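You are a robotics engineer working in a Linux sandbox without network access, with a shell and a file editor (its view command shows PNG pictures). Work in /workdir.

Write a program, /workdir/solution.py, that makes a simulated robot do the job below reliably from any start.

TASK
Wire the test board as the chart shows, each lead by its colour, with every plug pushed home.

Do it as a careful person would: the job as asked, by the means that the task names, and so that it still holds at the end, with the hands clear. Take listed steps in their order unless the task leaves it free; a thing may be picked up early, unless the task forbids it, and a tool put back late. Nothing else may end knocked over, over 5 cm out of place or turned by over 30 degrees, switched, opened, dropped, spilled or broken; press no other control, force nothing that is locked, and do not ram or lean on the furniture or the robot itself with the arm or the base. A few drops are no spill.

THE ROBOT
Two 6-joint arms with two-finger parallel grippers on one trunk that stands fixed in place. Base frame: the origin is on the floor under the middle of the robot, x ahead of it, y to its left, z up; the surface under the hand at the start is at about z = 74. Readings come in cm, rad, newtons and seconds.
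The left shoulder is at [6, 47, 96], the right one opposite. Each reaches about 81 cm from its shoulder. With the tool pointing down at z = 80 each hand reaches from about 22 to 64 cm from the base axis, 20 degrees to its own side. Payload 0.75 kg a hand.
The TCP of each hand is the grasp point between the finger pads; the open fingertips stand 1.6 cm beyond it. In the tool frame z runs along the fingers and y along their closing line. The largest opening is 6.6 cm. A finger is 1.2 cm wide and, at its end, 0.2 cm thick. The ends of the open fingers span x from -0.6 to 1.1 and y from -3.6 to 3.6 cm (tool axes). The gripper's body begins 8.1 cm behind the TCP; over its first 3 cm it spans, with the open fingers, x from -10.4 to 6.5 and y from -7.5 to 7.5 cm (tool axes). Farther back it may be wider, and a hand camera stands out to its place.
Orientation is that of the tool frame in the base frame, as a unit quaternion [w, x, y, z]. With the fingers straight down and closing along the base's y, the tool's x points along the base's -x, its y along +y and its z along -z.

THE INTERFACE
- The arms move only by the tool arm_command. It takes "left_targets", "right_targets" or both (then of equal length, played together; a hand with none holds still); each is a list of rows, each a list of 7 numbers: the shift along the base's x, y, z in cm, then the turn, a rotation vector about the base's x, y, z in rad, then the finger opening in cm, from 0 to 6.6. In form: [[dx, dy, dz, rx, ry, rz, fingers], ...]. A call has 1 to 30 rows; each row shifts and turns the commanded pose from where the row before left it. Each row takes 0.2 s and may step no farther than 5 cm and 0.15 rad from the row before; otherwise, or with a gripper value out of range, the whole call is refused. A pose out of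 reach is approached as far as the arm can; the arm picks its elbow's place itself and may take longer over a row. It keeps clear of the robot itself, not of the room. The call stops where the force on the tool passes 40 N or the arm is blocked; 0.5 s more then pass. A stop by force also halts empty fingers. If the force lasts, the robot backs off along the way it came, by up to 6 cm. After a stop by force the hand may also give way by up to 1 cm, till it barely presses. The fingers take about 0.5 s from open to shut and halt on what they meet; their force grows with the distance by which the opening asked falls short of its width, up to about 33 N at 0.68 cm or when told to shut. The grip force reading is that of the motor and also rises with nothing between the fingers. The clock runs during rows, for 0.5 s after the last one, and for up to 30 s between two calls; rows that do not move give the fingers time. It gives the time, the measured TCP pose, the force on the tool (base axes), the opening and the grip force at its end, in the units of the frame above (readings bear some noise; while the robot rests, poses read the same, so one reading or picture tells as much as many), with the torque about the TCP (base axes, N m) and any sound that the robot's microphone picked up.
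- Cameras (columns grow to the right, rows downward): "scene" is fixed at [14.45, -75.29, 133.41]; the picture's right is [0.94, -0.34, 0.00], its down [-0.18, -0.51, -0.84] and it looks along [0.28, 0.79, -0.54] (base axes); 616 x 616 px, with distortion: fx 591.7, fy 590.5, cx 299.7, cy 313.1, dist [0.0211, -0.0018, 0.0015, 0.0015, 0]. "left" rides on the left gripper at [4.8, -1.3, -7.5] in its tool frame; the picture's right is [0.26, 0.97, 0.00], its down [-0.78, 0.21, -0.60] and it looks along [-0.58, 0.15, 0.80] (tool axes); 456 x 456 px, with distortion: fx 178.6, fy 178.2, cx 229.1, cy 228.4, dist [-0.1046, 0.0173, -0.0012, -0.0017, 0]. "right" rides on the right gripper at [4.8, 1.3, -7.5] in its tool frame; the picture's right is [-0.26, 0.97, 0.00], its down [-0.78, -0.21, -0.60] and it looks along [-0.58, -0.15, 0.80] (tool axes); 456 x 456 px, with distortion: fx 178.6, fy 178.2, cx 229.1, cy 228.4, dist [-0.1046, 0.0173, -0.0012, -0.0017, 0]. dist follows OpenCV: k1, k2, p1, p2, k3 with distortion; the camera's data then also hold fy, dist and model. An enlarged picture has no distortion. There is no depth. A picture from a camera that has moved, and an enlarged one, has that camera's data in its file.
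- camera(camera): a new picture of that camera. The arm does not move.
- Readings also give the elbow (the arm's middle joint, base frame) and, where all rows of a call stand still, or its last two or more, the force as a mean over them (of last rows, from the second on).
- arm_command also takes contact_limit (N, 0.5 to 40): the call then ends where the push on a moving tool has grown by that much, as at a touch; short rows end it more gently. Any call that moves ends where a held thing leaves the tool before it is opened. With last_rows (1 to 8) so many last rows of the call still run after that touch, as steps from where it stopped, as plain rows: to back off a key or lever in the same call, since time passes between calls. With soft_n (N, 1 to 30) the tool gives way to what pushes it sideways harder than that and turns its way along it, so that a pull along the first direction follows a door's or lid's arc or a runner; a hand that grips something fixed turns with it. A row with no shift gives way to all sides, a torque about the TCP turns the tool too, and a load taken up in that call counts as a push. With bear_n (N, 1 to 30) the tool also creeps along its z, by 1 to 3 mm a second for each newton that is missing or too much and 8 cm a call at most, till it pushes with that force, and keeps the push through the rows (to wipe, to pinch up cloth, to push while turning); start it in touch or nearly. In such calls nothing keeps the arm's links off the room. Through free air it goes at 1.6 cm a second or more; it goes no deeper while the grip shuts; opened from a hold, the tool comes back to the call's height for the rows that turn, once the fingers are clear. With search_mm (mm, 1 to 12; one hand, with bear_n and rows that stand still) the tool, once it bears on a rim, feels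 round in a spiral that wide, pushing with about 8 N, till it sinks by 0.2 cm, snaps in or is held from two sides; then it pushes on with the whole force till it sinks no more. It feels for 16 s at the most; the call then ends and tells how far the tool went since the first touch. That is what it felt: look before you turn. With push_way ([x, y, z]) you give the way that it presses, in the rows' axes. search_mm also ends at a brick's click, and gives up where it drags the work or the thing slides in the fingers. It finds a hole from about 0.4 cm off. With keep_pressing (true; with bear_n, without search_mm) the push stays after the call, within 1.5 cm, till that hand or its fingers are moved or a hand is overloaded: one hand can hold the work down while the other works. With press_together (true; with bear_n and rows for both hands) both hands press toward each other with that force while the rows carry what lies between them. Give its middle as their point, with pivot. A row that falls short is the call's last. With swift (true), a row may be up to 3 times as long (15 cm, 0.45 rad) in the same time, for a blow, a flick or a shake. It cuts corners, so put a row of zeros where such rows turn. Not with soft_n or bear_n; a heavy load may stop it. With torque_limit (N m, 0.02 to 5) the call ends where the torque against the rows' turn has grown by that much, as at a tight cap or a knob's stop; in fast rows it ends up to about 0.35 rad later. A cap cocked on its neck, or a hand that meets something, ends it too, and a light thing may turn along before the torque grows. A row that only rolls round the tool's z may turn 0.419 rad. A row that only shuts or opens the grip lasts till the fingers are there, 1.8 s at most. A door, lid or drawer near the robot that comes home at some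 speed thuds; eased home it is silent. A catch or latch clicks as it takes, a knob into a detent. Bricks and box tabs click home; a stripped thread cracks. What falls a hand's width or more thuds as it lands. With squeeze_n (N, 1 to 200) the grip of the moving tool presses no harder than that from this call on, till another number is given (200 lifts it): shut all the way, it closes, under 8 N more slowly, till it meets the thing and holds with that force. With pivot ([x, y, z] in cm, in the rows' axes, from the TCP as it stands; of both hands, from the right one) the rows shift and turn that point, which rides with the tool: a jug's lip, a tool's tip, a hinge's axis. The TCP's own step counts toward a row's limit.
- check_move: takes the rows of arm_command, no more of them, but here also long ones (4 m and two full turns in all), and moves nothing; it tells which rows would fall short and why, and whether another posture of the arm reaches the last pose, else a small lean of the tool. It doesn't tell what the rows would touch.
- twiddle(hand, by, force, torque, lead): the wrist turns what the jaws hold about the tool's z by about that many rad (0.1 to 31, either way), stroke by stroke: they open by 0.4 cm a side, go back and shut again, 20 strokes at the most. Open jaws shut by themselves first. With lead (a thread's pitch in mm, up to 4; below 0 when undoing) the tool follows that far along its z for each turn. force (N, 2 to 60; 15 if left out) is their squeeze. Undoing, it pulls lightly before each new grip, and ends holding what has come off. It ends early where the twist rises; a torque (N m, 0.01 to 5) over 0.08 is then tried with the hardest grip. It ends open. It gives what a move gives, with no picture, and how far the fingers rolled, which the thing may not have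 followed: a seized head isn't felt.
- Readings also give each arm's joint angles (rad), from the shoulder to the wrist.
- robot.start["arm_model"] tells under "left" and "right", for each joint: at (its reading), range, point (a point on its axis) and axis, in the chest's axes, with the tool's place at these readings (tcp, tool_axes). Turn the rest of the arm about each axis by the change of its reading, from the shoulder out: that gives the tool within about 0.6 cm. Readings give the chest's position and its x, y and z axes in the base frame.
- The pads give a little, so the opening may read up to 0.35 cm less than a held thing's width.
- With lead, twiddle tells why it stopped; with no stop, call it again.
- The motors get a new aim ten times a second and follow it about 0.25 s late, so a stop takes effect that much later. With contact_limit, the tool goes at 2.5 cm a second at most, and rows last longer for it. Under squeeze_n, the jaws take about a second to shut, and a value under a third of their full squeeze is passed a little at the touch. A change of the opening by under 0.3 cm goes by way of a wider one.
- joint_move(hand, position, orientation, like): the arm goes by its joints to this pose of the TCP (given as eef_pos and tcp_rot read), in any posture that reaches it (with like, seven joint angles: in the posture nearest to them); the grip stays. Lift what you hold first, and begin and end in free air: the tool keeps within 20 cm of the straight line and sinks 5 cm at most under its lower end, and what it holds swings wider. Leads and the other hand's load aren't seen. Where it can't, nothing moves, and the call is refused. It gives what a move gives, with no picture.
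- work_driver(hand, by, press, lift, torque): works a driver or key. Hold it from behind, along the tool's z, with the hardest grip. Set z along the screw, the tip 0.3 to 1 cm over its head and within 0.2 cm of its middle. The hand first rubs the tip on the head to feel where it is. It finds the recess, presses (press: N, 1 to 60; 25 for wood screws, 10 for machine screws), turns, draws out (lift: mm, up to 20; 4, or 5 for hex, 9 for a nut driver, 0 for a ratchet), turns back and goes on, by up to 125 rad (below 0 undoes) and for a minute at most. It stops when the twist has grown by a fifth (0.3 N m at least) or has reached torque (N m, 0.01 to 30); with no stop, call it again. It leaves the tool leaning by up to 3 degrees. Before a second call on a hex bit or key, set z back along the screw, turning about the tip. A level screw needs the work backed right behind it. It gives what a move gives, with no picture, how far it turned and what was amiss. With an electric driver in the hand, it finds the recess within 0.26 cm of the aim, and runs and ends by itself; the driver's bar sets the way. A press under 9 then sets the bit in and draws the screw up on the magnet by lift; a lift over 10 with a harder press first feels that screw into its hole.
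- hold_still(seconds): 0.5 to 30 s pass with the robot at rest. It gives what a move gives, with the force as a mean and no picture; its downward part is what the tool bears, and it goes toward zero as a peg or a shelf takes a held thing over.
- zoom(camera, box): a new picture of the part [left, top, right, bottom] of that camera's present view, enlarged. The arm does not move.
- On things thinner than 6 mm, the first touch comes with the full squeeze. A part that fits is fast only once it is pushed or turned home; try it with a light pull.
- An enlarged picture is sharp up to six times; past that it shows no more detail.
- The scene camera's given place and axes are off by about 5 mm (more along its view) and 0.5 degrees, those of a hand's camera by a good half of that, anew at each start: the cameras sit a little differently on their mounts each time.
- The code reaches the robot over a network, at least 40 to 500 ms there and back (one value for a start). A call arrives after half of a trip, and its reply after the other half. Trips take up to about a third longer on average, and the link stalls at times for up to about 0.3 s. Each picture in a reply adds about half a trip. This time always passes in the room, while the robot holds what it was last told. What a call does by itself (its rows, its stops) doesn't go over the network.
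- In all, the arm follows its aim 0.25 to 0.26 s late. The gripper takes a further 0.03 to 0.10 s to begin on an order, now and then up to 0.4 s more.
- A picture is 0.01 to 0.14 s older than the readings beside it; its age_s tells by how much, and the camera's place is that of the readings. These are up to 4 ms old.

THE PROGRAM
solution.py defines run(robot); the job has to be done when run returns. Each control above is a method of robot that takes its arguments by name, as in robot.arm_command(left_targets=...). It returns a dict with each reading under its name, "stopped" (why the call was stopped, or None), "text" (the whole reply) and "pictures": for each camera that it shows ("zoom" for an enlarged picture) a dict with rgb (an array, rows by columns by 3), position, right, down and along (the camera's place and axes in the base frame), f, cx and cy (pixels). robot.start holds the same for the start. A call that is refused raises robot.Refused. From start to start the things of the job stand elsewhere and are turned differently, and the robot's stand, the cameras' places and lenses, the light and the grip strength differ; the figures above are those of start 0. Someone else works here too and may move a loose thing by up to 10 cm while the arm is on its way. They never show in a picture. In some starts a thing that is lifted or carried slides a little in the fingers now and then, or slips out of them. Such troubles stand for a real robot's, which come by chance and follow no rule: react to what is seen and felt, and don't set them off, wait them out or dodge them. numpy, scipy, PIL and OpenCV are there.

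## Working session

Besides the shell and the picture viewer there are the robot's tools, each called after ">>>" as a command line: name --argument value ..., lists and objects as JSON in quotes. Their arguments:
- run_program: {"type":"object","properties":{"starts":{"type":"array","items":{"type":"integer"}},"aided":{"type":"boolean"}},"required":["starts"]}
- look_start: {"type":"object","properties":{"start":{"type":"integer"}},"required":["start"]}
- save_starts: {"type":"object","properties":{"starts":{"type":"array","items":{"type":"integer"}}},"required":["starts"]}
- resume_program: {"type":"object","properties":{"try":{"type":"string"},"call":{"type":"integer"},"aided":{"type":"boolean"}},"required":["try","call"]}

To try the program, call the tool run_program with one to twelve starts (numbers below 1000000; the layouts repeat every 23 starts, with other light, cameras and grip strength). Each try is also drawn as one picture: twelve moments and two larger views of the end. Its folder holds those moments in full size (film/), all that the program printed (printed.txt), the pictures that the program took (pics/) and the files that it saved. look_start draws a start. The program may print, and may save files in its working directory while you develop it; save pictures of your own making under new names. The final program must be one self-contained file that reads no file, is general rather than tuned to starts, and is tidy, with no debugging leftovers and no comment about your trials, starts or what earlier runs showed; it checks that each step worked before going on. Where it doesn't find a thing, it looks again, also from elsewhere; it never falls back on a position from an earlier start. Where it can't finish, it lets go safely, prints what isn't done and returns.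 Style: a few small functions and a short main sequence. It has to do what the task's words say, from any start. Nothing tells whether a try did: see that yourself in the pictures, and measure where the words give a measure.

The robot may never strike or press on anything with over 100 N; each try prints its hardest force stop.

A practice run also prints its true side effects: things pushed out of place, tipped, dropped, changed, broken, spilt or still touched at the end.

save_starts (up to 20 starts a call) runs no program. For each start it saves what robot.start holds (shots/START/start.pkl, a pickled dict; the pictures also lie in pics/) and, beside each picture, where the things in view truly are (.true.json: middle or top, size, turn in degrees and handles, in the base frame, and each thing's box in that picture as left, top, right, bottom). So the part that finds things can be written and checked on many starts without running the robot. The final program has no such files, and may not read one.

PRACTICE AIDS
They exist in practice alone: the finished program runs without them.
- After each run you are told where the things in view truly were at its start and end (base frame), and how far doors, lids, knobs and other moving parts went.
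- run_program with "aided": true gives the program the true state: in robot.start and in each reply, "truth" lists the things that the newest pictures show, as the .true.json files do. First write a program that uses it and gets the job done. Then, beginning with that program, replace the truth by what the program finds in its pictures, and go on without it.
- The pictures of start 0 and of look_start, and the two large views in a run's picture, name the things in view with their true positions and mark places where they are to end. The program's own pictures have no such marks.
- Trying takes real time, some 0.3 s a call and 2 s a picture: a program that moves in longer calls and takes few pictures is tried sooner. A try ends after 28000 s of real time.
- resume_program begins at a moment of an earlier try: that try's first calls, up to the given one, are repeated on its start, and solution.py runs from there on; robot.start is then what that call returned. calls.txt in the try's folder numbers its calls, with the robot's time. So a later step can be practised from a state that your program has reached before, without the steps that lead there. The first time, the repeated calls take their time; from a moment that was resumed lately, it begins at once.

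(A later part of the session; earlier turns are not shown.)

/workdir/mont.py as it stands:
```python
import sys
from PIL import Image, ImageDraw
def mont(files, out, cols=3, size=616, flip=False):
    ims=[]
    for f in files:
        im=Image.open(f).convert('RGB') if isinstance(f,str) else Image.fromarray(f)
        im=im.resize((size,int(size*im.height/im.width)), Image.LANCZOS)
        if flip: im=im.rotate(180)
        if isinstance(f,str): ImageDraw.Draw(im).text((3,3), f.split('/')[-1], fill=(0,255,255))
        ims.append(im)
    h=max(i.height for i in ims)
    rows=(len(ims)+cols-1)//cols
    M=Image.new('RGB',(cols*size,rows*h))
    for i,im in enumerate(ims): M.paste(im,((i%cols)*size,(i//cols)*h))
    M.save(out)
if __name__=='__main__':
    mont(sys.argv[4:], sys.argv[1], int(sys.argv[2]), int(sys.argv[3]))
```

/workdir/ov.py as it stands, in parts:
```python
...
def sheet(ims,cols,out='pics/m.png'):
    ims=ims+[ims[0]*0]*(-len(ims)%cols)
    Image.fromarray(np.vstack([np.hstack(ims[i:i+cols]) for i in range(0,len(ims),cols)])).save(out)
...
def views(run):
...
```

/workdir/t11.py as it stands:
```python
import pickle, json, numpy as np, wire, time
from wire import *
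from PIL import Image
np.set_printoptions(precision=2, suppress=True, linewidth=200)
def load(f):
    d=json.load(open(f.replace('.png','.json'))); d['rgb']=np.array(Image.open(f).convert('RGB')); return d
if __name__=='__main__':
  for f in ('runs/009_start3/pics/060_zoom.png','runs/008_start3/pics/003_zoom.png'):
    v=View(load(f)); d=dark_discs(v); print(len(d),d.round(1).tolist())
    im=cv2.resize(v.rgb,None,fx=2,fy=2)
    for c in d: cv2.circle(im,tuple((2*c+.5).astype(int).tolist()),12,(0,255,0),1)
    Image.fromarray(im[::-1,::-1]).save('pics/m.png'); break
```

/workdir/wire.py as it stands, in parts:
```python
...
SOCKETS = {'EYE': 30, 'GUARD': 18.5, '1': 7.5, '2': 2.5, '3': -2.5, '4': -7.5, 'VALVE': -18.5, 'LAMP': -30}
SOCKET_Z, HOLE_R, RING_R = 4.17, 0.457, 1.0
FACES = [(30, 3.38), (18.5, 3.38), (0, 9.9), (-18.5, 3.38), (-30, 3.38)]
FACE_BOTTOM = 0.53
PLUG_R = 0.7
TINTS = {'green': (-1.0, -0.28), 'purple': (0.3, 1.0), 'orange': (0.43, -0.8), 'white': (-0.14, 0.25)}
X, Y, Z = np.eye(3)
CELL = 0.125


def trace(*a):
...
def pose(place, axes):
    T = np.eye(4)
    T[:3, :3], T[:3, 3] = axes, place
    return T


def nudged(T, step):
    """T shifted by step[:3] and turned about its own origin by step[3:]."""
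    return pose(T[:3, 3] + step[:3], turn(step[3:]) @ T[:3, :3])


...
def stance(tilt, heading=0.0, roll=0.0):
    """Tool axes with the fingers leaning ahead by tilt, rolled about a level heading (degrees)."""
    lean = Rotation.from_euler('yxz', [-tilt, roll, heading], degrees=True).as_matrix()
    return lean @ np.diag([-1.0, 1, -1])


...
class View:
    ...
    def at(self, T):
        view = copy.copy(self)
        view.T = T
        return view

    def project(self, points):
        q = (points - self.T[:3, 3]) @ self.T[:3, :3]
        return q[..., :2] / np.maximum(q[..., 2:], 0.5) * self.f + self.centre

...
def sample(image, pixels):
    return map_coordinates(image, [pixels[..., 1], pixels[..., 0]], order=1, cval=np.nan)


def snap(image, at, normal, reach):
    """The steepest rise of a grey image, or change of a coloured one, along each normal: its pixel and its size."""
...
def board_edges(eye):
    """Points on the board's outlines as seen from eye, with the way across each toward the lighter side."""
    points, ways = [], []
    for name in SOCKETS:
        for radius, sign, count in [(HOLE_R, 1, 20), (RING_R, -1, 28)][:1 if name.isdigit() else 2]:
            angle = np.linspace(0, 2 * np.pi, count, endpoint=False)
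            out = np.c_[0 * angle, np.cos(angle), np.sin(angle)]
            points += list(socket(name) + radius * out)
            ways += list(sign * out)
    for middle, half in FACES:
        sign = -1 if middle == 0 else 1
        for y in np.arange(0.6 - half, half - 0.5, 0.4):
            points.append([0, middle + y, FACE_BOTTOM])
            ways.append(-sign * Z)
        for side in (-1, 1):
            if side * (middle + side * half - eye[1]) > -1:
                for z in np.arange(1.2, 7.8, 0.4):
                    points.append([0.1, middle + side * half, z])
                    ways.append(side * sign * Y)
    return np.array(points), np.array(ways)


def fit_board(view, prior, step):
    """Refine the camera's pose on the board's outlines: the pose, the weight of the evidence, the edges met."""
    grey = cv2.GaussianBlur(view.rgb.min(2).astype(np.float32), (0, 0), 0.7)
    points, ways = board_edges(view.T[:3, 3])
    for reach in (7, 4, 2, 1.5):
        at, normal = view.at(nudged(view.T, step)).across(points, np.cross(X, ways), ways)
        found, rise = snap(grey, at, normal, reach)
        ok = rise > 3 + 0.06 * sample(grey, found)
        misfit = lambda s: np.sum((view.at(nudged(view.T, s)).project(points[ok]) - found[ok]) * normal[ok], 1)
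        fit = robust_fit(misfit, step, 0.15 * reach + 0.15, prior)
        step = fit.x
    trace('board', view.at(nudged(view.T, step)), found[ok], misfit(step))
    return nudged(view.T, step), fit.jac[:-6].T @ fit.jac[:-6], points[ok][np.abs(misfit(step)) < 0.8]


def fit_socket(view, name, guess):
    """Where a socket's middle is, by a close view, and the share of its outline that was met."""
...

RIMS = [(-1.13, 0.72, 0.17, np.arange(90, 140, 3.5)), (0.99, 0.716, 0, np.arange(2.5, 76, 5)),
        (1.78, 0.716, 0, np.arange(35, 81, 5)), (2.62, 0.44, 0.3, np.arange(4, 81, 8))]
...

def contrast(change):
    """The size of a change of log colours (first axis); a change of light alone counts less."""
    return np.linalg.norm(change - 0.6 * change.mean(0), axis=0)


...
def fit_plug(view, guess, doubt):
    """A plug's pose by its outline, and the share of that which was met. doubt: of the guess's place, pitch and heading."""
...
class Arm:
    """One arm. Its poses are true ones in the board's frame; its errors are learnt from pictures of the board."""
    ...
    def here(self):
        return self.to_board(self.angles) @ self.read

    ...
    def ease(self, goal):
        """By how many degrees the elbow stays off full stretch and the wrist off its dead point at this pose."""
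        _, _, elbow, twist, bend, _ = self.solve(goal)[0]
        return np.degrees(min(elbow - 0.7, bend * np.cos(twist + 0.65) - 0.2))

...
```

```bash
cd /workdir; cat runs/015_start3/notes.txt; echo; cat runs/010_start3/notes.txt | cut -c1-220; cat ov.py last.py; ls runs/015_start3 runs/015_start3/pics; cat shots/3/pics/*scene.true.json | head -c 3500
```

```text
[94|115] creep left [-0.02 -0.23 -0.03 -0.34  0.25 -0.14] [48, 35, 98, -45, 29, 78] [3, 20, -27, -6, 21, 6]
[95|115] 0.79 0.99 [-0.6   0.07  0.5 ] tip [-2.89 -0.24 -0.14] F [-4.6, 5.5, 1.8] 1.37 [([47.7, 15.2, 78.5], -90.0, 89)]
[96|116] creep left [-0.05  0.01 -0.07  0.52  0.02 -0.15] [47, 36, 96, -45, 30, 76] [0, 18, -25, -3, 14, 8]
[97|116] 0.82 0.83 [-0.58  0.08  0.52] tip [-2.3  -0.   -0.09] F [-5.4, 5.8, 2.6] 1.37 [([48.3, 15.5, 78.5], -90.0, 90)]
[98|118] creep left [0.02 0.06 0.06 0.14 0.24 0.13] [46, 36, 95, -45, 30, 75] [2, 19, -22, -13, 7, 18]
[99|118] 0.8 0.65 [-0.53  0.06  0.52] tip [-1.34  0.08  0.04] F [-6.5, 5.2, 2.1] 1.37 [([49.3, 15.6, 78.7], -90.0, 90)]
[100|120] creep left [ 0.05 -0.11 -0.06 -0.24 -0.05 -0.29] [46, 37, 93, -43, 30, 73] [3, 17, -22, -14, 15, 22]
[100|120] tip [-0.65 -0.13 -0.06] F [-7.0, 6.0, 2.1] 1.37 [([50.0, 15.4, 78.6], -90.0, 90)]
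[101|121] creep left [-0.   -0.02  0.02 -0.17 -0.1   0.17] [45, 38, 92, -43, 31, 73] [2, 17, -23, -11, 17, 14]
[101|121] tip [-0.25 -0.02  0.02] F [-5.8, 6.3, 2.4] 1.37 [([50.4, 15.5, 78.6], -90.0, 90)]
[102|122] creep left [-0.02  0.03  0.01  0.08 -0.33 -0.01] [45, 38, 92, -43, 31, 72] [1, 19, -28, 3, 20, 1]
[102|122] tip [0.19 0.03 0.03] F [-6.2, 6.8, 1.8] 1.37 [([50.8, 15.5, 78.6], -90.0, 90)]
[104|123] tip [ 0.25  0.   -0.02] F [-8.1, 5.4, 1.7] 1.37 [([50.9, 15.5, 78.6], -91.0, 88)]
[105|124] tip [ 0.28  0.02 -0.01] F [-7.8, 4.2, 0.6] 1.37 [([50.9, 15.5, 78.6], -90.0, 88)]
[107|125] tip [0.39 0.04 0.  ] F [-6.8, 0.7, 0.7] 1.37 [([51.1, 15.5, 78.6], -90.0, 88)]
[108|127] tip [0.58 0.02 0.01] F [-12.5, 6.6, -1.2] 1.37 [([51.3, 15.5, 78.6], -90.0, 88)]
[110|128] tip [0.7  0.02 0.01] F [-13.1, 2.0, -0.5] 1.37 [([51.4, 15.5, 78.6], -90.0, 88)]
[111|129] tip [0.83 0.04 0.  ] F [-19.0, 7.4, -0.4] 1.37 [([51.5, 15.5, 78.6], -90.0, 88)]
[113|130] tip [ 1.05  0.05 -0.02] F [-16.5, 3.0, -1.0] 1.37 [([51.7, 15.5, 78.6], -90.0, 88)]
[114|131]   call 114 left {} F [-24.7, 8.8, 0.4] gap 1.37 None ['heard: snap']
[114|131] tip [ 1.25  0.03 -0.03] F [-24.7, 8.8, 0.4] 1.37 [([51.9, 15.5, 78.6], -90.0, 88)]
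[116|133] tip [ 1.28  0.03 -0.04] F [-32.2, 10.4, 2.4] 1.37 [([51.9, 15.5, 78.6], -90.0, 88)]

[3|4] sight right 331 [ 2.5   3.63 -0.48 -1.99 -2.47  2.82]
[5|9] sight right 320 [ 0.02  0.01 -0.01 -0.11  0.01  0.07]
[7|10] sight right 268 [-0.05  0.16 -0.11 -0.25  0.36  0.06]
[9|12] sight right 264 [ 0.   -0.1  -0.07 -0.05 -0.04 -0.  ]
[11|14] sight right 188 [-0.02 -0.01 -0.22 -0.14 -0.17 -0.06]
[13|16] sight right 148 [-0.26 -0.27 -0.26 -0.34 -0.4  -0.06]
[15|18] sight right 134 [-0.11 -0.18 -0.17 -0.16  0.08 -0.  ]
[17|20] sight right 236 [-0.13  0.17 -0.04 -0.06 -0.14 -0.01]
[17|20] [ 1.37  0.69  0.32 -3.9  -0.24  0.34] [52.64 -3.44 74.02  0.02  0.    0.35  0.   -0.   -0.  ]
[19|22] [array([ -8.  , -22.5 ,   0.09,   1.67]), array([ -7.62, -31.12,   0.09,   1.63])] [([45.5, -25.5, 74.7], -86.0, 90), ([46.1, -34.1, 74.7], -86.0, 90)]
[19|22] ease 8.200416182359204 12.915175304682574
[21|25] [array([ -8.  , -22.38,   0.09,   1.67])]
[22|27] creep right [-0.32 -0.34 -0.35 -0.42  0.35  0.2 ] [32, 24, 117, -22, 23, 50] [1, 27, -37, 2, 22, 3]
[23|28] creep right [ 0.05 -0.04 -0.05 -0.31  0.13 -0.24] [32, 26, 115, -22, 23, 51] [1, 23, -33, 6, 15, -4]
[24|29] creep right [-0.03 -0.03  0.1  -0.27  0.17 -0.2 ] [32, 28, 115, -23, 22, 52] [-1, 25, -31, 5, 5, -5]
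[25|30] creep right [ 0.   -0.01 -0.04  0.13 -0.09  0.03] [32, 29, 114, -24, 20, 53] [0, 24, -33, 9, 11, -9]
[27|34] gap 1.33 [ 0.33  0.07  0.05  0.01 -0.01  0.  ]
[29|35] [([44.5, -25.9, 78.6], -85.0, 88), ([46.1, -34.1, 74.7], -86.0, 90)]
[34|41] [array([-11.25,  -7.88,   0.61,   1.77]), array([-16.  ,  -0.62,   0.61,   1.76])] [([37.5, -3.6, 74.7], -56.0, 90), ([42.3, -10.8, 74.7], -56.0, 90)]
[34|41] ease -1.6630718114327612 1.0535823839346552
[36|44] [array([-10.88,  -7.75,   0.61,   1.75])]
[37|47] creep right [-0.26 -0.26 -0.3  -0.35  0.5   0.26] [47, 29, 112, -31, 11, 45] [4, 18, -25, -30, 17, 33]
[38|48] creep right [-0.1  -0.14 -0.06 -0.29  0.17 -0.33] [47, 31, 110, -34, 11, 48] [3, 19, -28, -20, 11, 19]
[39|49] creep right [ 0.05 -0.03  0.02  0.24 -0.09  0.03] [46, 33, 109, -35, 10, 50] [5, 20, -31, -10, 18, 9]
[40|50] creep right [-0.02 -0.03 -0.01 -0.07 -0.21  0.11] [46, 35, 107, -38, 10, 52] [4, 20, -35, 25, 20, -23]
[42|54] gap 1.35 [ 0.13  0.14  0.    0.   -0.   -0.  ]
[44|55] [([37.5, -3.6, 74.7], -56.0, 90), ([41.6, -11.4, 78.2], -55.0, 88)]
[50|64] sight left 257 [ 2.54  4.43  0.3  -0.04  5.06  5.27]
[52|67] sight left 262 [ 0.1  -0.1   0.16  0.04  0.44  0.12]
[54|69] sight left 223 [ 0.26  0.08  0.03 -0.1   0.26 -0.13]
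[56|71] sight left 191 [-0.04  0.    0.    0.11  0.2   0.1 ]
[58|73] sight left 157 [ 0.08  0.04 -0.14  0.14 -0.22 -0.13]
[60|75] sight left 166 [-0.09  0.18 -0.22  0.18  0.01 -0.08]
[62|77] sight left 142 [ 0.13  0.06  0.02  0.09  0.31 -0.05]
[64|79] sight left 244 [ 0.06  0.13 -0.13 -0.19 -0.14  0.03]
[64|79] [-1.32  0.01 -0.68  5.56  3.61 -0.2 ] [52.36 -3.74 73.93  0.02  0.15  0.02  0.    0.    0.  ]
[66|80] [array([-9.62,  6.12,  0.17,  1.75]), array([-11.25,  14.5 ,   0.17,   1.74])] [([42.8, 11.5, 74.7], -79.0, 90), ([44.3, 3.0, 74.7], -79.0, 90)]
[66|80] ease 24.836528134824167 29.621219643983256
[68|83] [array([-10.62,  14.62,   0.17,   1.67])]
[69|86] creep left [-0.32  0.43 -0.4   0.97  0.01 -0.12] [60, 38, 97, -49, 40, 100] [-1, 22, -24, -1, 2, 4]
[70|87] creep left [-0.08 -0.04 -0.    0.09 -0.28  0.04] [59, 40, 95, -49, 39, 100] [-5, 21, -25, 8, 0, -7]
[71|88] creep left [-0.01  0.03  0.01  0.04 -0.25 -0.26] [58, 41, 95, -50, 38, 100] [-6, 23, -31, 19, 4, -14]
[72|89] creep left [-0.06 -0.04  0.14 -0.03  0.23 -0.27] [58, 42, 94, -50, 37, 99] [-5, 27, -33, 11, 5, -2]
[74|92] gap 1.34 [ 0.17 -0.03  0.14 -0.01 -0.    0.  ]
[76|93] [([42.6, 11.8, 78.4], -81.0, 90), ([44.3, 3.0, 74.7], -79.0, 90)]
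[81|99] [array([-10.75,  33.62,   0.09,   1.76]), array([-10.5 ,  25.  ,   0.  ,   1.75])] [([43.0, 30.6, 74.7], -89.0, 90), ([43.2, 22.0, 74.7], -89.0, 90)]
[81|99] ease 3.955468688111693 9.000058090961208
[83|101] [array([-9.88, 25.25,  0.09,  1.7 ])]
[84|104] creep left [-0.59  0.16 -0.39  0.47  0.57 -1.06] [49, 27, 120, -64, 24, 103] [1, 27, -23, -12, 14, 20]
[85|105] creep left [-0.02  0.02 -0.08  0.36 -0.17  0.  ] [48, 29, 118, -66, 24, 105] [-3, 24, -23, -1, 8, 8]
[86|106] creep left [ 0.08  0.1  -0.01  0.12 -0.26  0.09] [47, 31, 117, -68, 23, 107] [-1, 23, -25, 15, 7, -7]
[87|107] creep left [-0.04 -0.04  0.25  0.09 -0.    0.09] [47, 32, 116, -68, 22, 106] [-3, 29, -25, 2, 1, 5]
[89|110] gap 1.33 [ 0.25  0.09  0.25  0.   -0.01  0.01]
[91|111] [([43.0, 30.6, 74.7], -89.0, 90), ([42.7, 22.1, 78.7], -86.0, 89)]
[93|114] creep left [-0.11 -0.14 -0.05  0.25  0.21 -0.28] [49, 35, 98, -49, 30, 81] [2, 22, -30, 3, 17, 1]
[95|115] creep left [-0.02 -0.11 -0.12  0.18  0.19 -0.  ] [48, 36, 96, -47, 30, 79] [0, 17, -23, -4, 12, 8]
[97|116] creep left [ 0.11 -0.02  0.11  0.01 -0.35 -0.05] [47, 37, 95, -47, 30, 78] [0, 17, -23, 5, 13, 1]
[99|117] creep left [-0.12  0.03 -0.13 -0.17  0.23 -0.27] [46, 37, 94, -46, 30, 76] [2, 19, -30, 0, 22, 7]
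import numpy as np, cv2
from PIL import Image
def overlay(view,points,found,mis,k=1.4,crop=None,text=''):
    im=cv2.resize(np.clip(255*(view.rgb/255.)**0.7,0,255).astype(np.uint8),None,fx=k,fy=k)
    P=lambda p:tuple(((p+.5)*k*16-8).astype(int).tolist())
    if points is not None:
        for p in view.project(points): cv2.circle(im,P(p),14,(0,255,255),-1,cv2.LINE_AA,4)
    for p,m in zip(found,mis): cv2.circle(im,P(p),12,(255,255,0) if abs(m)<1.5 else (255,0,0),-1,cv2.LINE_AA,4)
    im=np.ascontiguousarray(im[::-1,::-1])
    if crop: im=np.ascontiguousarray(im[int(crop[1]*k):int(crop[3]*k),int(crop[0]*k):int(crop[2]*k)])
    cv2.putText(im,text,(3,14),0,0.5,(255,255,255),1)
    return im
def sheet(ims,cols,out='pics/m.png'):
    ims=ims+[ims[0]*0]*(-len(ims)%cols)
    Image.fromarray(np.vstack([np.hstack(ims[i:i+cols]) for i in range(0,len(ims),cols)])).save(out)
import pickle, glob, json, wire
def views(run):
    d=glob.glob(f'runs/{run}*')[0]
    log=pickle.load(open(d+'/log.pkl','rb')); st=pickle.load(open(d+'/states.pkl','rb'))
    Z=[l for l in log if l[1]=='zoom']; F=sorted(glob.glob(d+'/pics/*zoom.png'))[-len(Z):]
    out={}
    for (n,_,kw,r),f in zip(Z,F):
        j=json.load(open(f.replace('.png','.json'))); j['rgb']=np.array(Image.open(f).convert('RGB'))
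        A=wire.Arm.__new__(wire.Arm); A.__dict__.update([s for s in st[n-1] if s['name']==kw['camera']][0])
        v=wire.View(j); v.read=v.T; v.T,J=A.camera(A.angles,v.read)
        v.prior=np.linalg.inv(np.linalg.cholesky(J@A.spread@J.T+A.SCATTER)); v.arm=A; v.box=kw['box']; v.file=f; v.truth=r.get('truth')
        out[n]=v
    return out
import sys,glob
from mont import mont
d=sys.argv[1]; a=int(sys.argv[2]); b=int(sys.argv[3]) if len(sys.argv)>3 else 9999
F=[f for f in sorted(glob.glob(f'runs/{d}*/pics/*.png')) if a<=int(f.split('/')[-1][:3])<=b]
cols=int(sys.argv[4]) if len(sys.argv)>4 else 4; size=int(sys.argv[5]) if len(sys.argv)>5 else 400
mont(F[:20],'pics/m.png',cols,size,flip=True); print(len(F))
runs/015_start3:
calls.txt
ev.pkl
film
film.png
log.pkl
notes.txt
pics
printed.txt
solution.py
start.pkl
states.pkl

runs/015_start3/pics:
111_zoom.json
111_zoom.png
112_zoom.json
112_zoom.png
115_zoom.json
115_zoom.png
117_zoom.json
117_zoom.png
120_zoom.json
120_zoom.png
124_zoom.json
124_zoom.png
128_zoom.json
128_zoom.png
131_zoom.json
131_zoom.png
134_zoom.json
134_zoom.png
138_zoom.json
138_zoom.png
{"time_s": 0.0, "things": [{"name": "green lead", "centre": [29.5, -14.2, 74.3], "corners": [[40.2, -12.2, 74.7], [35.4, -5.0, 74.7], [21.9, -16.2, 74.2], [24.8, -20.3, 74.2]], "top_z": 74.7, "box": [282, 275, 393, 354]}, {"name": "green plug", "centre": [37.5, -3.6, 74.7], "size": [1.4, 1.4, 5.4], "yaw": -56.0, "tilt": 90, "foot_top_z": [74.0, 75.4], "box": [253, 306, 284, 322]}, {"name": "green plug", "centre": [42.3, -10.8, 74.7], "size": [1.4, 1.4, 5.4], "yaw": -56.0, "tilt": 90, "foot_top_z": [74.0, 75.4], "box": [273, 263, 303, 278]}, {"name": "purple lead", "centre": [30.6, 26.0, 74.3], "corners": [[40.7, 21.9, 74.7], [40.5, 30.5, 74.7], [24.7, 29.7, 74.2], [23.5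, 22.9, 74.2]], "top_z": 74.7, "box": [85, 400, 181, 492]}, {"name": "purple plug", "centre": [43.0, 30.6, 74.7], "size": [1.4, 1.4, 5.4], "yaw": -89.0, "tilt": 90, "foot_top_z": [74.0, 75.4], "box": [68, 383, 88, 412]}, {"name": "purple plug", "centre": [43.2, 22.0, 74.7], "size": [1.4, 1.4, 5.4], "yaw": -89.0, "tilt": 90, "foot_top_z": [74.0, 75.4], "box": [112, 354, 117, 364]}, {"name": "white lead", "centre": [33.3, -30.6, 74.3], "corners": [[43.6, -34.3, 74.7], [43.0, -25.7, 74.7], [25.7, -28.6, 74.2], [26.2, -33.5, 74.2]], "top_z": 74.7, "box": [383, 247, 450, 295]}, {"name": "white plug", "centre": [45.5, -25.5, 74.7], "size": [1.4, 1.4, 5.4], "yaw": -86.0, "tilt": 90, "foot_top_z": [74.0, 75.4], "box": [337, 199, 343, 210]}, {"name": "white plug", "centre": [46.1, -34.1, 74.7], "size": [1.4, 1.4, 5.4], "yaw": -86.0, "tilt": 90, "foot_top_z": [74.0, 75.4]}, {"name": "orange lead", "centre": [31.3, 4.9, 74.3], "corners": [[41.9, 2.6, 74.7], [40.3, 11.0, 74.7], [24.8, 7.6, 74.2], [24.8, 0.7, 74.2]], "top_z": 74.7, "box": [186, 316, 289, 414]}, {"name": "orange plug", "centre": [42.8, 11.5, 74.7], "size": [1.4, 1.4, 5.4], "yaw": -79.0, "tilt": 90, "foot_top_z": [74.0, 75.4]}, {"name": "orange plug", "centre": [44.3, 3.0, 74.7], "size": [1.4, 1.4, 5.4], "yaw": -79.0, "tilt": 90, "foot_top_z": [74.0, 75.4]}, {"name": "wiring chart", "centre": [71.3, -9.2, 90.3], "size": [42.0, 19.3, 32.5], "yaw": -88.0, "tilt": 0, "foot_top_z": [74.0, 106.5], "box": [17, -5, 319, 251]}]}
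```

View /workdir/start0/pics/000_scene.png

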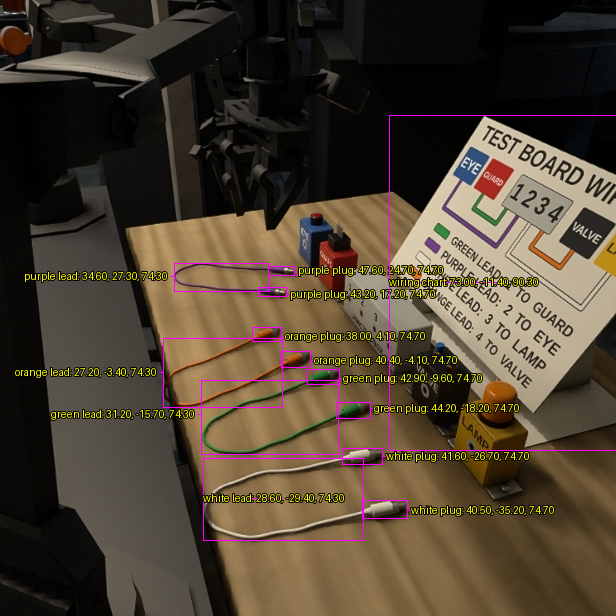

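```bash
cd /workdir; cat t19.py; python3 - <<'E'
import pickle,numpy as np,wire,time
from wire import *
np.set_printoptions(precision=2,suppress=True,linewidth=220)
st=pickle.load(open('shots/3/start.pkl','rb'))
print(st['arm_model']['left']['range'])
class R: start=st
A=Arm(R,'left'); A.errors[6:9]=[54,0,74]
GRIP=np.array([0.1,0,1.25])
def g(x,y,h,t,r):
    a=stance(t,h,r); return pose(np.array([x,y,.75])-a@GRIP,a)
t0=time.time()
for t,r,h in [(30,0,0),(30,-10,0),(20,0,0),(30,0,-30),(30,0,30),(5,-10,0)]:
    print('tilt',t,'roll',r,'head',h,'  y=',list(range(-16,37,4)))
    for x in (-24,-20,-16,-12,-8):
        print(x,[int(A.ease(g(x,y,h,t,r))) for y in range(-16,37,4)])
print(time.time()-t0)
E
```

```text
from t11 import *
from ov import *
from scipy.sparse import lil_matrix
from scipy.optimize._numdiff import approx_derivative, group_columns
V=views('010'); W=[]
for n,v in V.items():
    if list(v.box)==WIDE:
        st=np.zeros(6) if v.arm.sightings else match_sockets(v,v.prior)[0]
        T,_,met=fit_board(v,v.prior,st); W.append(v.at(T))
names='hole ring ringx holex half halfj bottom bottomj sidex sidexj bias y30 y18 y7'.split()
def model(S,eye):
    hole,ring,ringx,holex,half,halfj,bottom,bottomj,sidex,sidexj,bias,y30,y18,y7=S
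    ys={30:y30,18.5:y18,7.5:y7,2.5:y7/3}; P,w=[],[]
    a=np.linspace(0,2*np.pi,24,endpoint=False); out=np.c_[0*a,np.cos(a),np.sin(a)]
    for name,y in SOCKETS.items():
        c=np.array([0,np.sign(y)*ys[abs(y)],4.17]); P+=list(c+hole*out+[holex,0,0]); w+=list(out)
        if not name.isdigit(): P+=list(c+ring*out+[ringx,0,0]); w+=list(-out)
    for m,h0 in FACES:
        sg=-1 if m==0 else 1; h=halfj if m==0 else half; c=np.sign(m)*ys[abs(m)] if m else 0
        for y in np.arange(0.6-h0,h0-.5,.4): P.append([0,c+y,bottomj if m==0 else bottom]); w.append(-sg*Z)
        for side in (-1,1):
            if side*(m+side*h0-eye[1])>-1:
                for z in np.arange(1.2,7.8,.4): P.append([sidexj if m==0 else sidex,c+side*h,z]); w.append(side*sg*Y)
    return np.array(P),np.array(w)
S=np.array([.48,1.02,0,0,3.38,9.9,.53,.53,.1,.1,0,30,18.5,7.5]); N=len(S); S0=S.copy()
sig=np.array([.1,.1,1e-4,.03,.3,.3,1,1,.5,.5,.5,1e-4,.3,.1])
for it in range(3):
    obs=[]
    for v in W:
        grey=cv2.GaussianBlur(v.rgb.min(2).astype(np.float32),(0,0),0.7); P,w=model(S,v.T[:3,3]); at,nm=v.across(P,np.cross(X,w),w)
        f,r=snap(grey,at,nm,2); obs.append((f,nm,r>4+.08*np.nan_to_num(sample(grey,f),nan=1e4)))
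    def parts(x):
        return [np.arcsinh((np.sum((v.at(nudged(v.T,x[N+6*k:N+6*k+6])).project(model(x[:N],v.T[:3,3])[0])-f)*nm,1)+x[10])[ok]/.25) for k,(v,(f,nm,ok)) in enumerate(zip(W,obs))]
    res=lambda x:np.concatenate(parts(x)+[(x[:N]-S0)/sig])
    x=np.r_[S,np.zeros(6*len(W))]; L=np.cumsum([0]+[len(p) for p in parts(x)]); sp=lil_matrix((L[-1]+N,len(x))); sp[:,:N]=1
    for k in range(len(W)): sp[L[k]:L[k+1],N+6*k:N+6*k+6]=1
    g=group_columns(sp)
    for _ in range(5):
        J=approx_derivative(res,x,method='2-point',abs_step=1e-6,sparsity=(sp,g)).toarray(); x=x-np.linalg.lstsq(J,res(x),rcond=None)[0]*0.7
    S=x[:N]; sd=np.sqrt(np.diag(np.linalg.inv(J.T@J)))
    print((res(x)**2).mean().round(3),L[-1],' '.join(f'{n}={a:.3f}({b:.3f})' for n,a,b in zip(names,S,sd)))
    for k,v in enumerate(W): v.T=nudged(v.T,x[N+6*k:N+6*k+6])
[[-3.05433, 3.05433], [-1.81514, 1.22173], [0.0, 0.0], [0.03491, 3.10669], [-3.05433, 3.05433], [-1.8326, 2.19911], [-3.05433, 3.05433]]
tilt 30 roll 0 head 0   y= [-16, -12, -8, -4, 0, 4, 8, 12, 16, 20, 24, 28, 32, 36]
-24 [-22, -22, 12, 29, 37, 31, 26, 21, 16, 11, 6, 0, -6, -14]
-20 [-22, -22, 5, 24, 36, 30, 25, 20, 15, 10, 4, 0, -7, -13]
-16 [-22, -22, -3, 18, 33, 30, 25, 20, 14, 9, 4, 0, -6, -12]
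-12 [-22, -22, -22, 10, 26, 31, 25, 20, 15, 10, 5, 0, -5, -10]
-8 [-22, -22, -22, -2, 17, 31, 26, 21, 16, 11, 6, 1, -3, -7]
tilt 30 roll -10 head 0   y= [-16, -12, -8, -4, 0, 4, 8, 12, 16, 20, 24, 28, 32, 36]
-24 [-22, 7, 26, 29, 23, 18, 13, 8, 3, -1, -7, -14, -21, -29]
-20 [-22, 0, 21, 29, 23, 17, 12, 7, 2, -3, -8, -14, -21, -27]
-16 [-22, -11, 14, 29, 23, 17, 12, 7, 1, -3, -8, -14, -19, -24]
-12 [-22, -22, 5, 23, 23, 17, 12, 7, 2, -2, -7, -12, -17, -21]
-8 [-22, -22, -9, 14, 25, 19, 13, 8, 3, -1, -6, -10, -14, -18]
tilt 20 roll 0 head 0   y= [-16, -12, -8, -4, 0, 4, 8, 12, 16, 20, 24, 28, 32, 36]
-24 [-22, -22, 7, 26, 36, 31, 26, 21, 17, 12, 7, 3, -1, -6]
-20 [-22, -22, -1, 19, 34, 31, 26, 21, 17, 12, 8, 3, 0, -5]
-16 [-22, -22, -20, 11, 28, 33, 27, 22, 18, 13, 9, 5, 0, -2]
-12 [-22, -22, -22, 0, 19, 33, 29, 24, 19, 15, 11, 7, 3, 0]
-8 [-22, -22, -22, -22, 8, 24, 31, 26, 21, 17, 13, 9, 5, 2]
tilt 30 roll 0 head -30   y= [-16, -12, -8, -4, 0, 4, 8, 12, 16, 20, 24, 28, 32, 36]
-24 [-9, 16, 26, 20, 15, 9, 4, 0, -5, -10, -16, -22, -28, -34]
-20 [-22, 10, 26, 20, 14, 9, 4, 0, -5, -10, -16, -21, -26, -31]
-16 [-22, 0, 21, 20, 14, 9, 4, 0, -5, -10, -15, -19, -23, -27]
-12 [-22, -16, 12, 22, 15, 10, 5, 0, -4, -8, -13, -17, -20, -23]
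-8 [-22, -22, 0, 19, 17, 12, 6, 2, -2, -6, -10, -14, -17, -19]
tilt 30 roll 0 head 30   y= [-16, -12, -8, -4, 0, 4, 8, 12, 16, 20, 24, 28, 32, 36]
-24 [-22, -22, -22, 2, 23, 37, 46, 41, 36, 31, 26, 21, 16, 10]
-20 [-22, -22, -22, -6, 17, 33, 45, 41, 36, 31, 26, 21, 15, 9]
-16 [-22, -22, -22, -22, 9, 27, 40, 41, 36, 31, 26, 21, 15, 10]
-12 [-22, -22, -22, -22, -1, 19, 33, 42, 37, 31, 26, 21, 16, 11]
-8 [-22, -22, -22, -22, -22, 8, 24, 36, 38, 33, 27, 23, 18, 13]
tilt 5 roll -10 head 0   y= [-16, -12, -8, -4, 0, 4, 8, 12, 16, 20, 24, 28, 32, 36]
-24 [-22, -9, 16, 26, 21, 16, 12, 9, 5, 2, 0, -3, -5, -6]
-20 [-22, -22, 6, 24, 23, 18, 14, 11, 7, 4, 2, 0, -1, -2]
-16 [-22, -22, -8, 14, 26, 21, 17, 13, 10, 7, 5, 3, 1, 0]
-12 [-22, -22, -22, 1, 19, 24, 20, 16, 13, 10, 8, 6, 5, 4]
-8 [-22, -22, -22, -22, 5, 21, 24, 20, 16, 14, 12, 10, 8, 8]
3.5043017864227295
```

```bash
cd /workdir; python3 - <<'E'
import ov,numpy as np
from PIL import Image
V=ov.views('010')
ims=[np.ascontiguousarray(V[n].rgb[::-1,::-1]) for n in (19,21,34,66,68,81)]
ov.sheet(ims,3); print(ims[0].shape,V[19].f,V[21].f)
E
```

```text
(456, 456, 3) 191.7 288.3
```

View /workdir/pics/m.png

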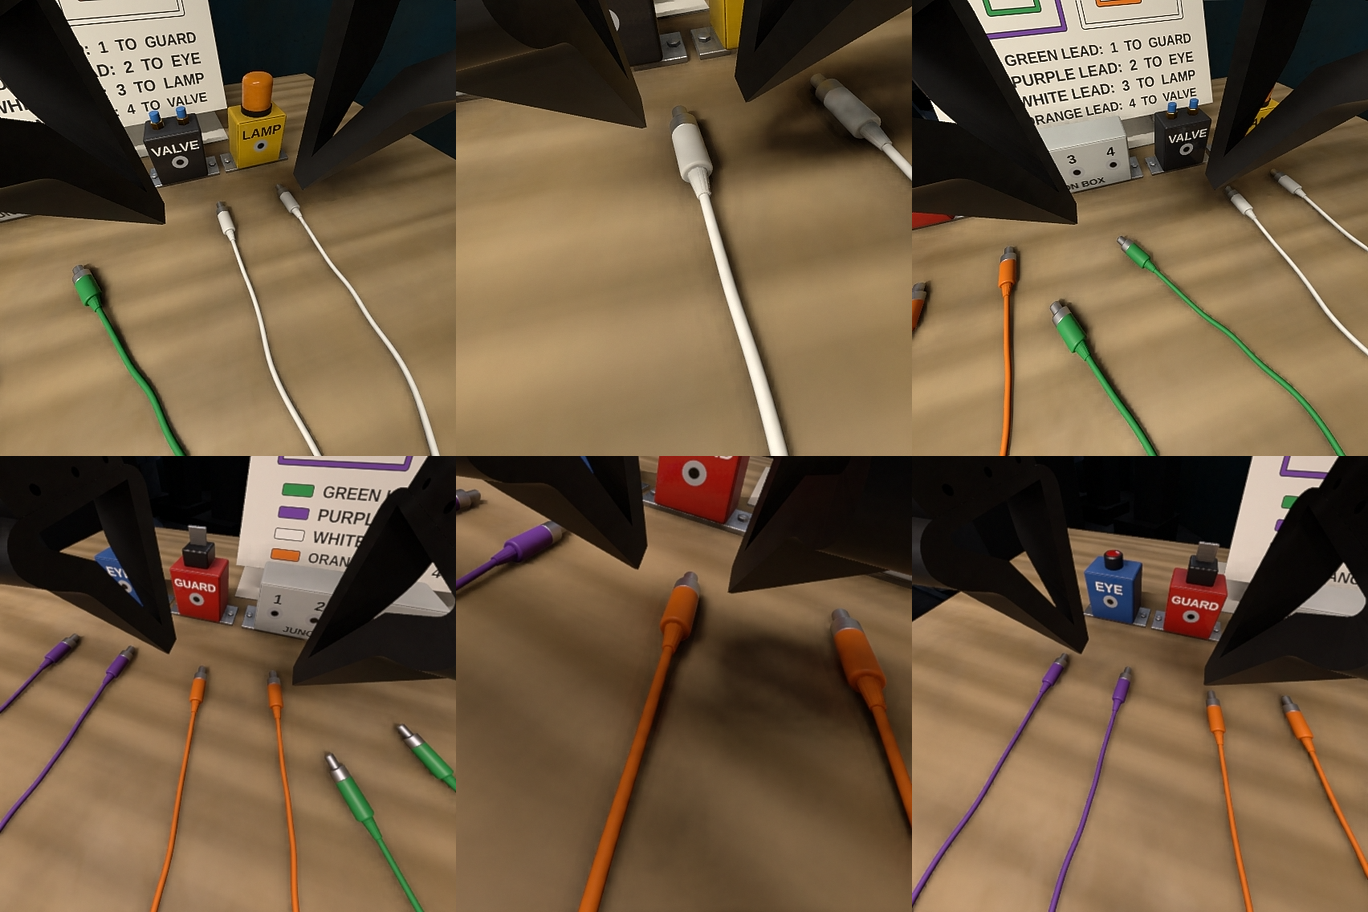

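```bash
cd /workdir; cp wire.py wire_v0.py; python3 - <<'E'
s=open('wire.py').read()
s=s.replace("""SOCKET_Z, HOLE_R, RING_R = 4.17, 0.457, 1.0
FACES = [(30, 3.38), (18.5, 3.38), (0, 9.9), (-18.5, 3.38), (-30, 3.38)]
FACE_BOTTOM = 0.53
PLUG_R = 0.7
""","""SOCKET_Z, HOLE_R, RING_R = 4.55, 0.48, 1.04
# Each face of the board: its middle, half width, lower edge and how far its sides stand back.
FACES = [(y, 3.47, 0.47, 0.27) for y in (30, 18.5, -18.5, -30)] + [(0, 9.73, 0.98, 0)]
# A plug along its axis: its rims (place, radius, rounding, angles in sight) and flanks (two ends, points).
PLUG_R, TIP, TRAVEL = 0.745, 2.7, 1.1
RIMS = [(-1.17, 0.745, 0.176, np.arange(90, 140, 3.5)), (1.025, 0.741, 0, np.arange(2.5, 76, 5)),
        (1.842, 0.741, 0, np.arange(35, 81, 5)), (2.712, 0.455, 0.31, np.arange(4, 81, 8))]
FLANKS = [((-2.236, 0.324), (-1.728, 0.411), 10), ((-0.963, 0.745), (0.911, 0.745), 16)]
""")
a=s.index("RIMS = [(-1.13"); b=s.index("def contrast")
s=s[:a]+s[b:]
s=s.replace("for middle, half in FACES:","for middle, half, bottom, depth in FACES:").replace("middle + y, FACE_BOTTOM]","middle + y, bottom]").replace("points.append([0.1, middle + side * half, z])","points.append([depth, middle + side * half, z])")
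s=s.replace("for z in np.arange(1.2, 7.8, 0.4)","for z in np.arange(1.6, 8.2, 0.4)")
s=s.replace("""        found, rise = snap(grey, at, normal, reach)
        ok = rise > 3 + 0.06 * sample(grey, found)
        misfit = lambda s: np.sum((view.at(nudged(view.T, s)).project(points[ok]) - found[ok]) * normal[ok], 1)
""","""        found, rise = snap(grey, at, normal, reach)
        ok = rise > 3 + 0.06 * sample(grey, found)
        misfit = lambda s: np.sum((view.at(nudged(view.T, s)).project(points[ok]) - found[ok]) * normal[ok], 1) - GLARE
""")
s=s.replace("CELL = 0.125\n","CELL = 0.125\nGLARE = 0.2  # pixels by which a light surface spreads over a dark one\n")
open('wire.py','w').write(s)
E
cat > t20.py <<'E'
from ov import *
from wire import *
import wire
np.set_printoptions(precision=2,suppress=True,linewidth=220)
V=views('015')
for n,v in V.items():
    if n>103: break
    A=v.arm
    held=pose([0.5,0,1],stance(30).T)
    T,sh=fit_plug(v,A.here@held,[.4,.3,.3,.05,.02])
    h,s2=fit_socket(v,'GUARD',np.array([-.1,18.6,4.6]))
    print(n,sh,s2,(np.linalg.inv(A.here)@T)[:3,3],h,T[:3]@[TIP,0,0,1]-h)
E
python3 t20.py
```

```text
92 0.8421052631578947 0.0 [ 0.61 -0.    1.14] [-0.1 18.6  4.6] [-7.97  6.9   0.01]
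95 0.7894736842105263 0.9895833333333334 [ 0.58 -0.04  1.16] [-0.08 18.62  4.45] [-3.1  -0.26 -0.12]
97 0.8157894736842105 0.8333333333333334 [ 0.6  -0.05  1.1 ] [-0.05 18.63  4.46] [-2.54 -0.01 -0.04]
99 0.7960526315789473 0.6458333333333334 [ 0.61 -0.05  1.14] [-0.03 18.61  4.46] [-1.52  0.07  0.09]
103 0.7302631578947368 0.14583333333333334 [ 0.66 -0.04  1.  ] [-0.29 18.59  3.99] [0.16 0.06 0.6 ]
```

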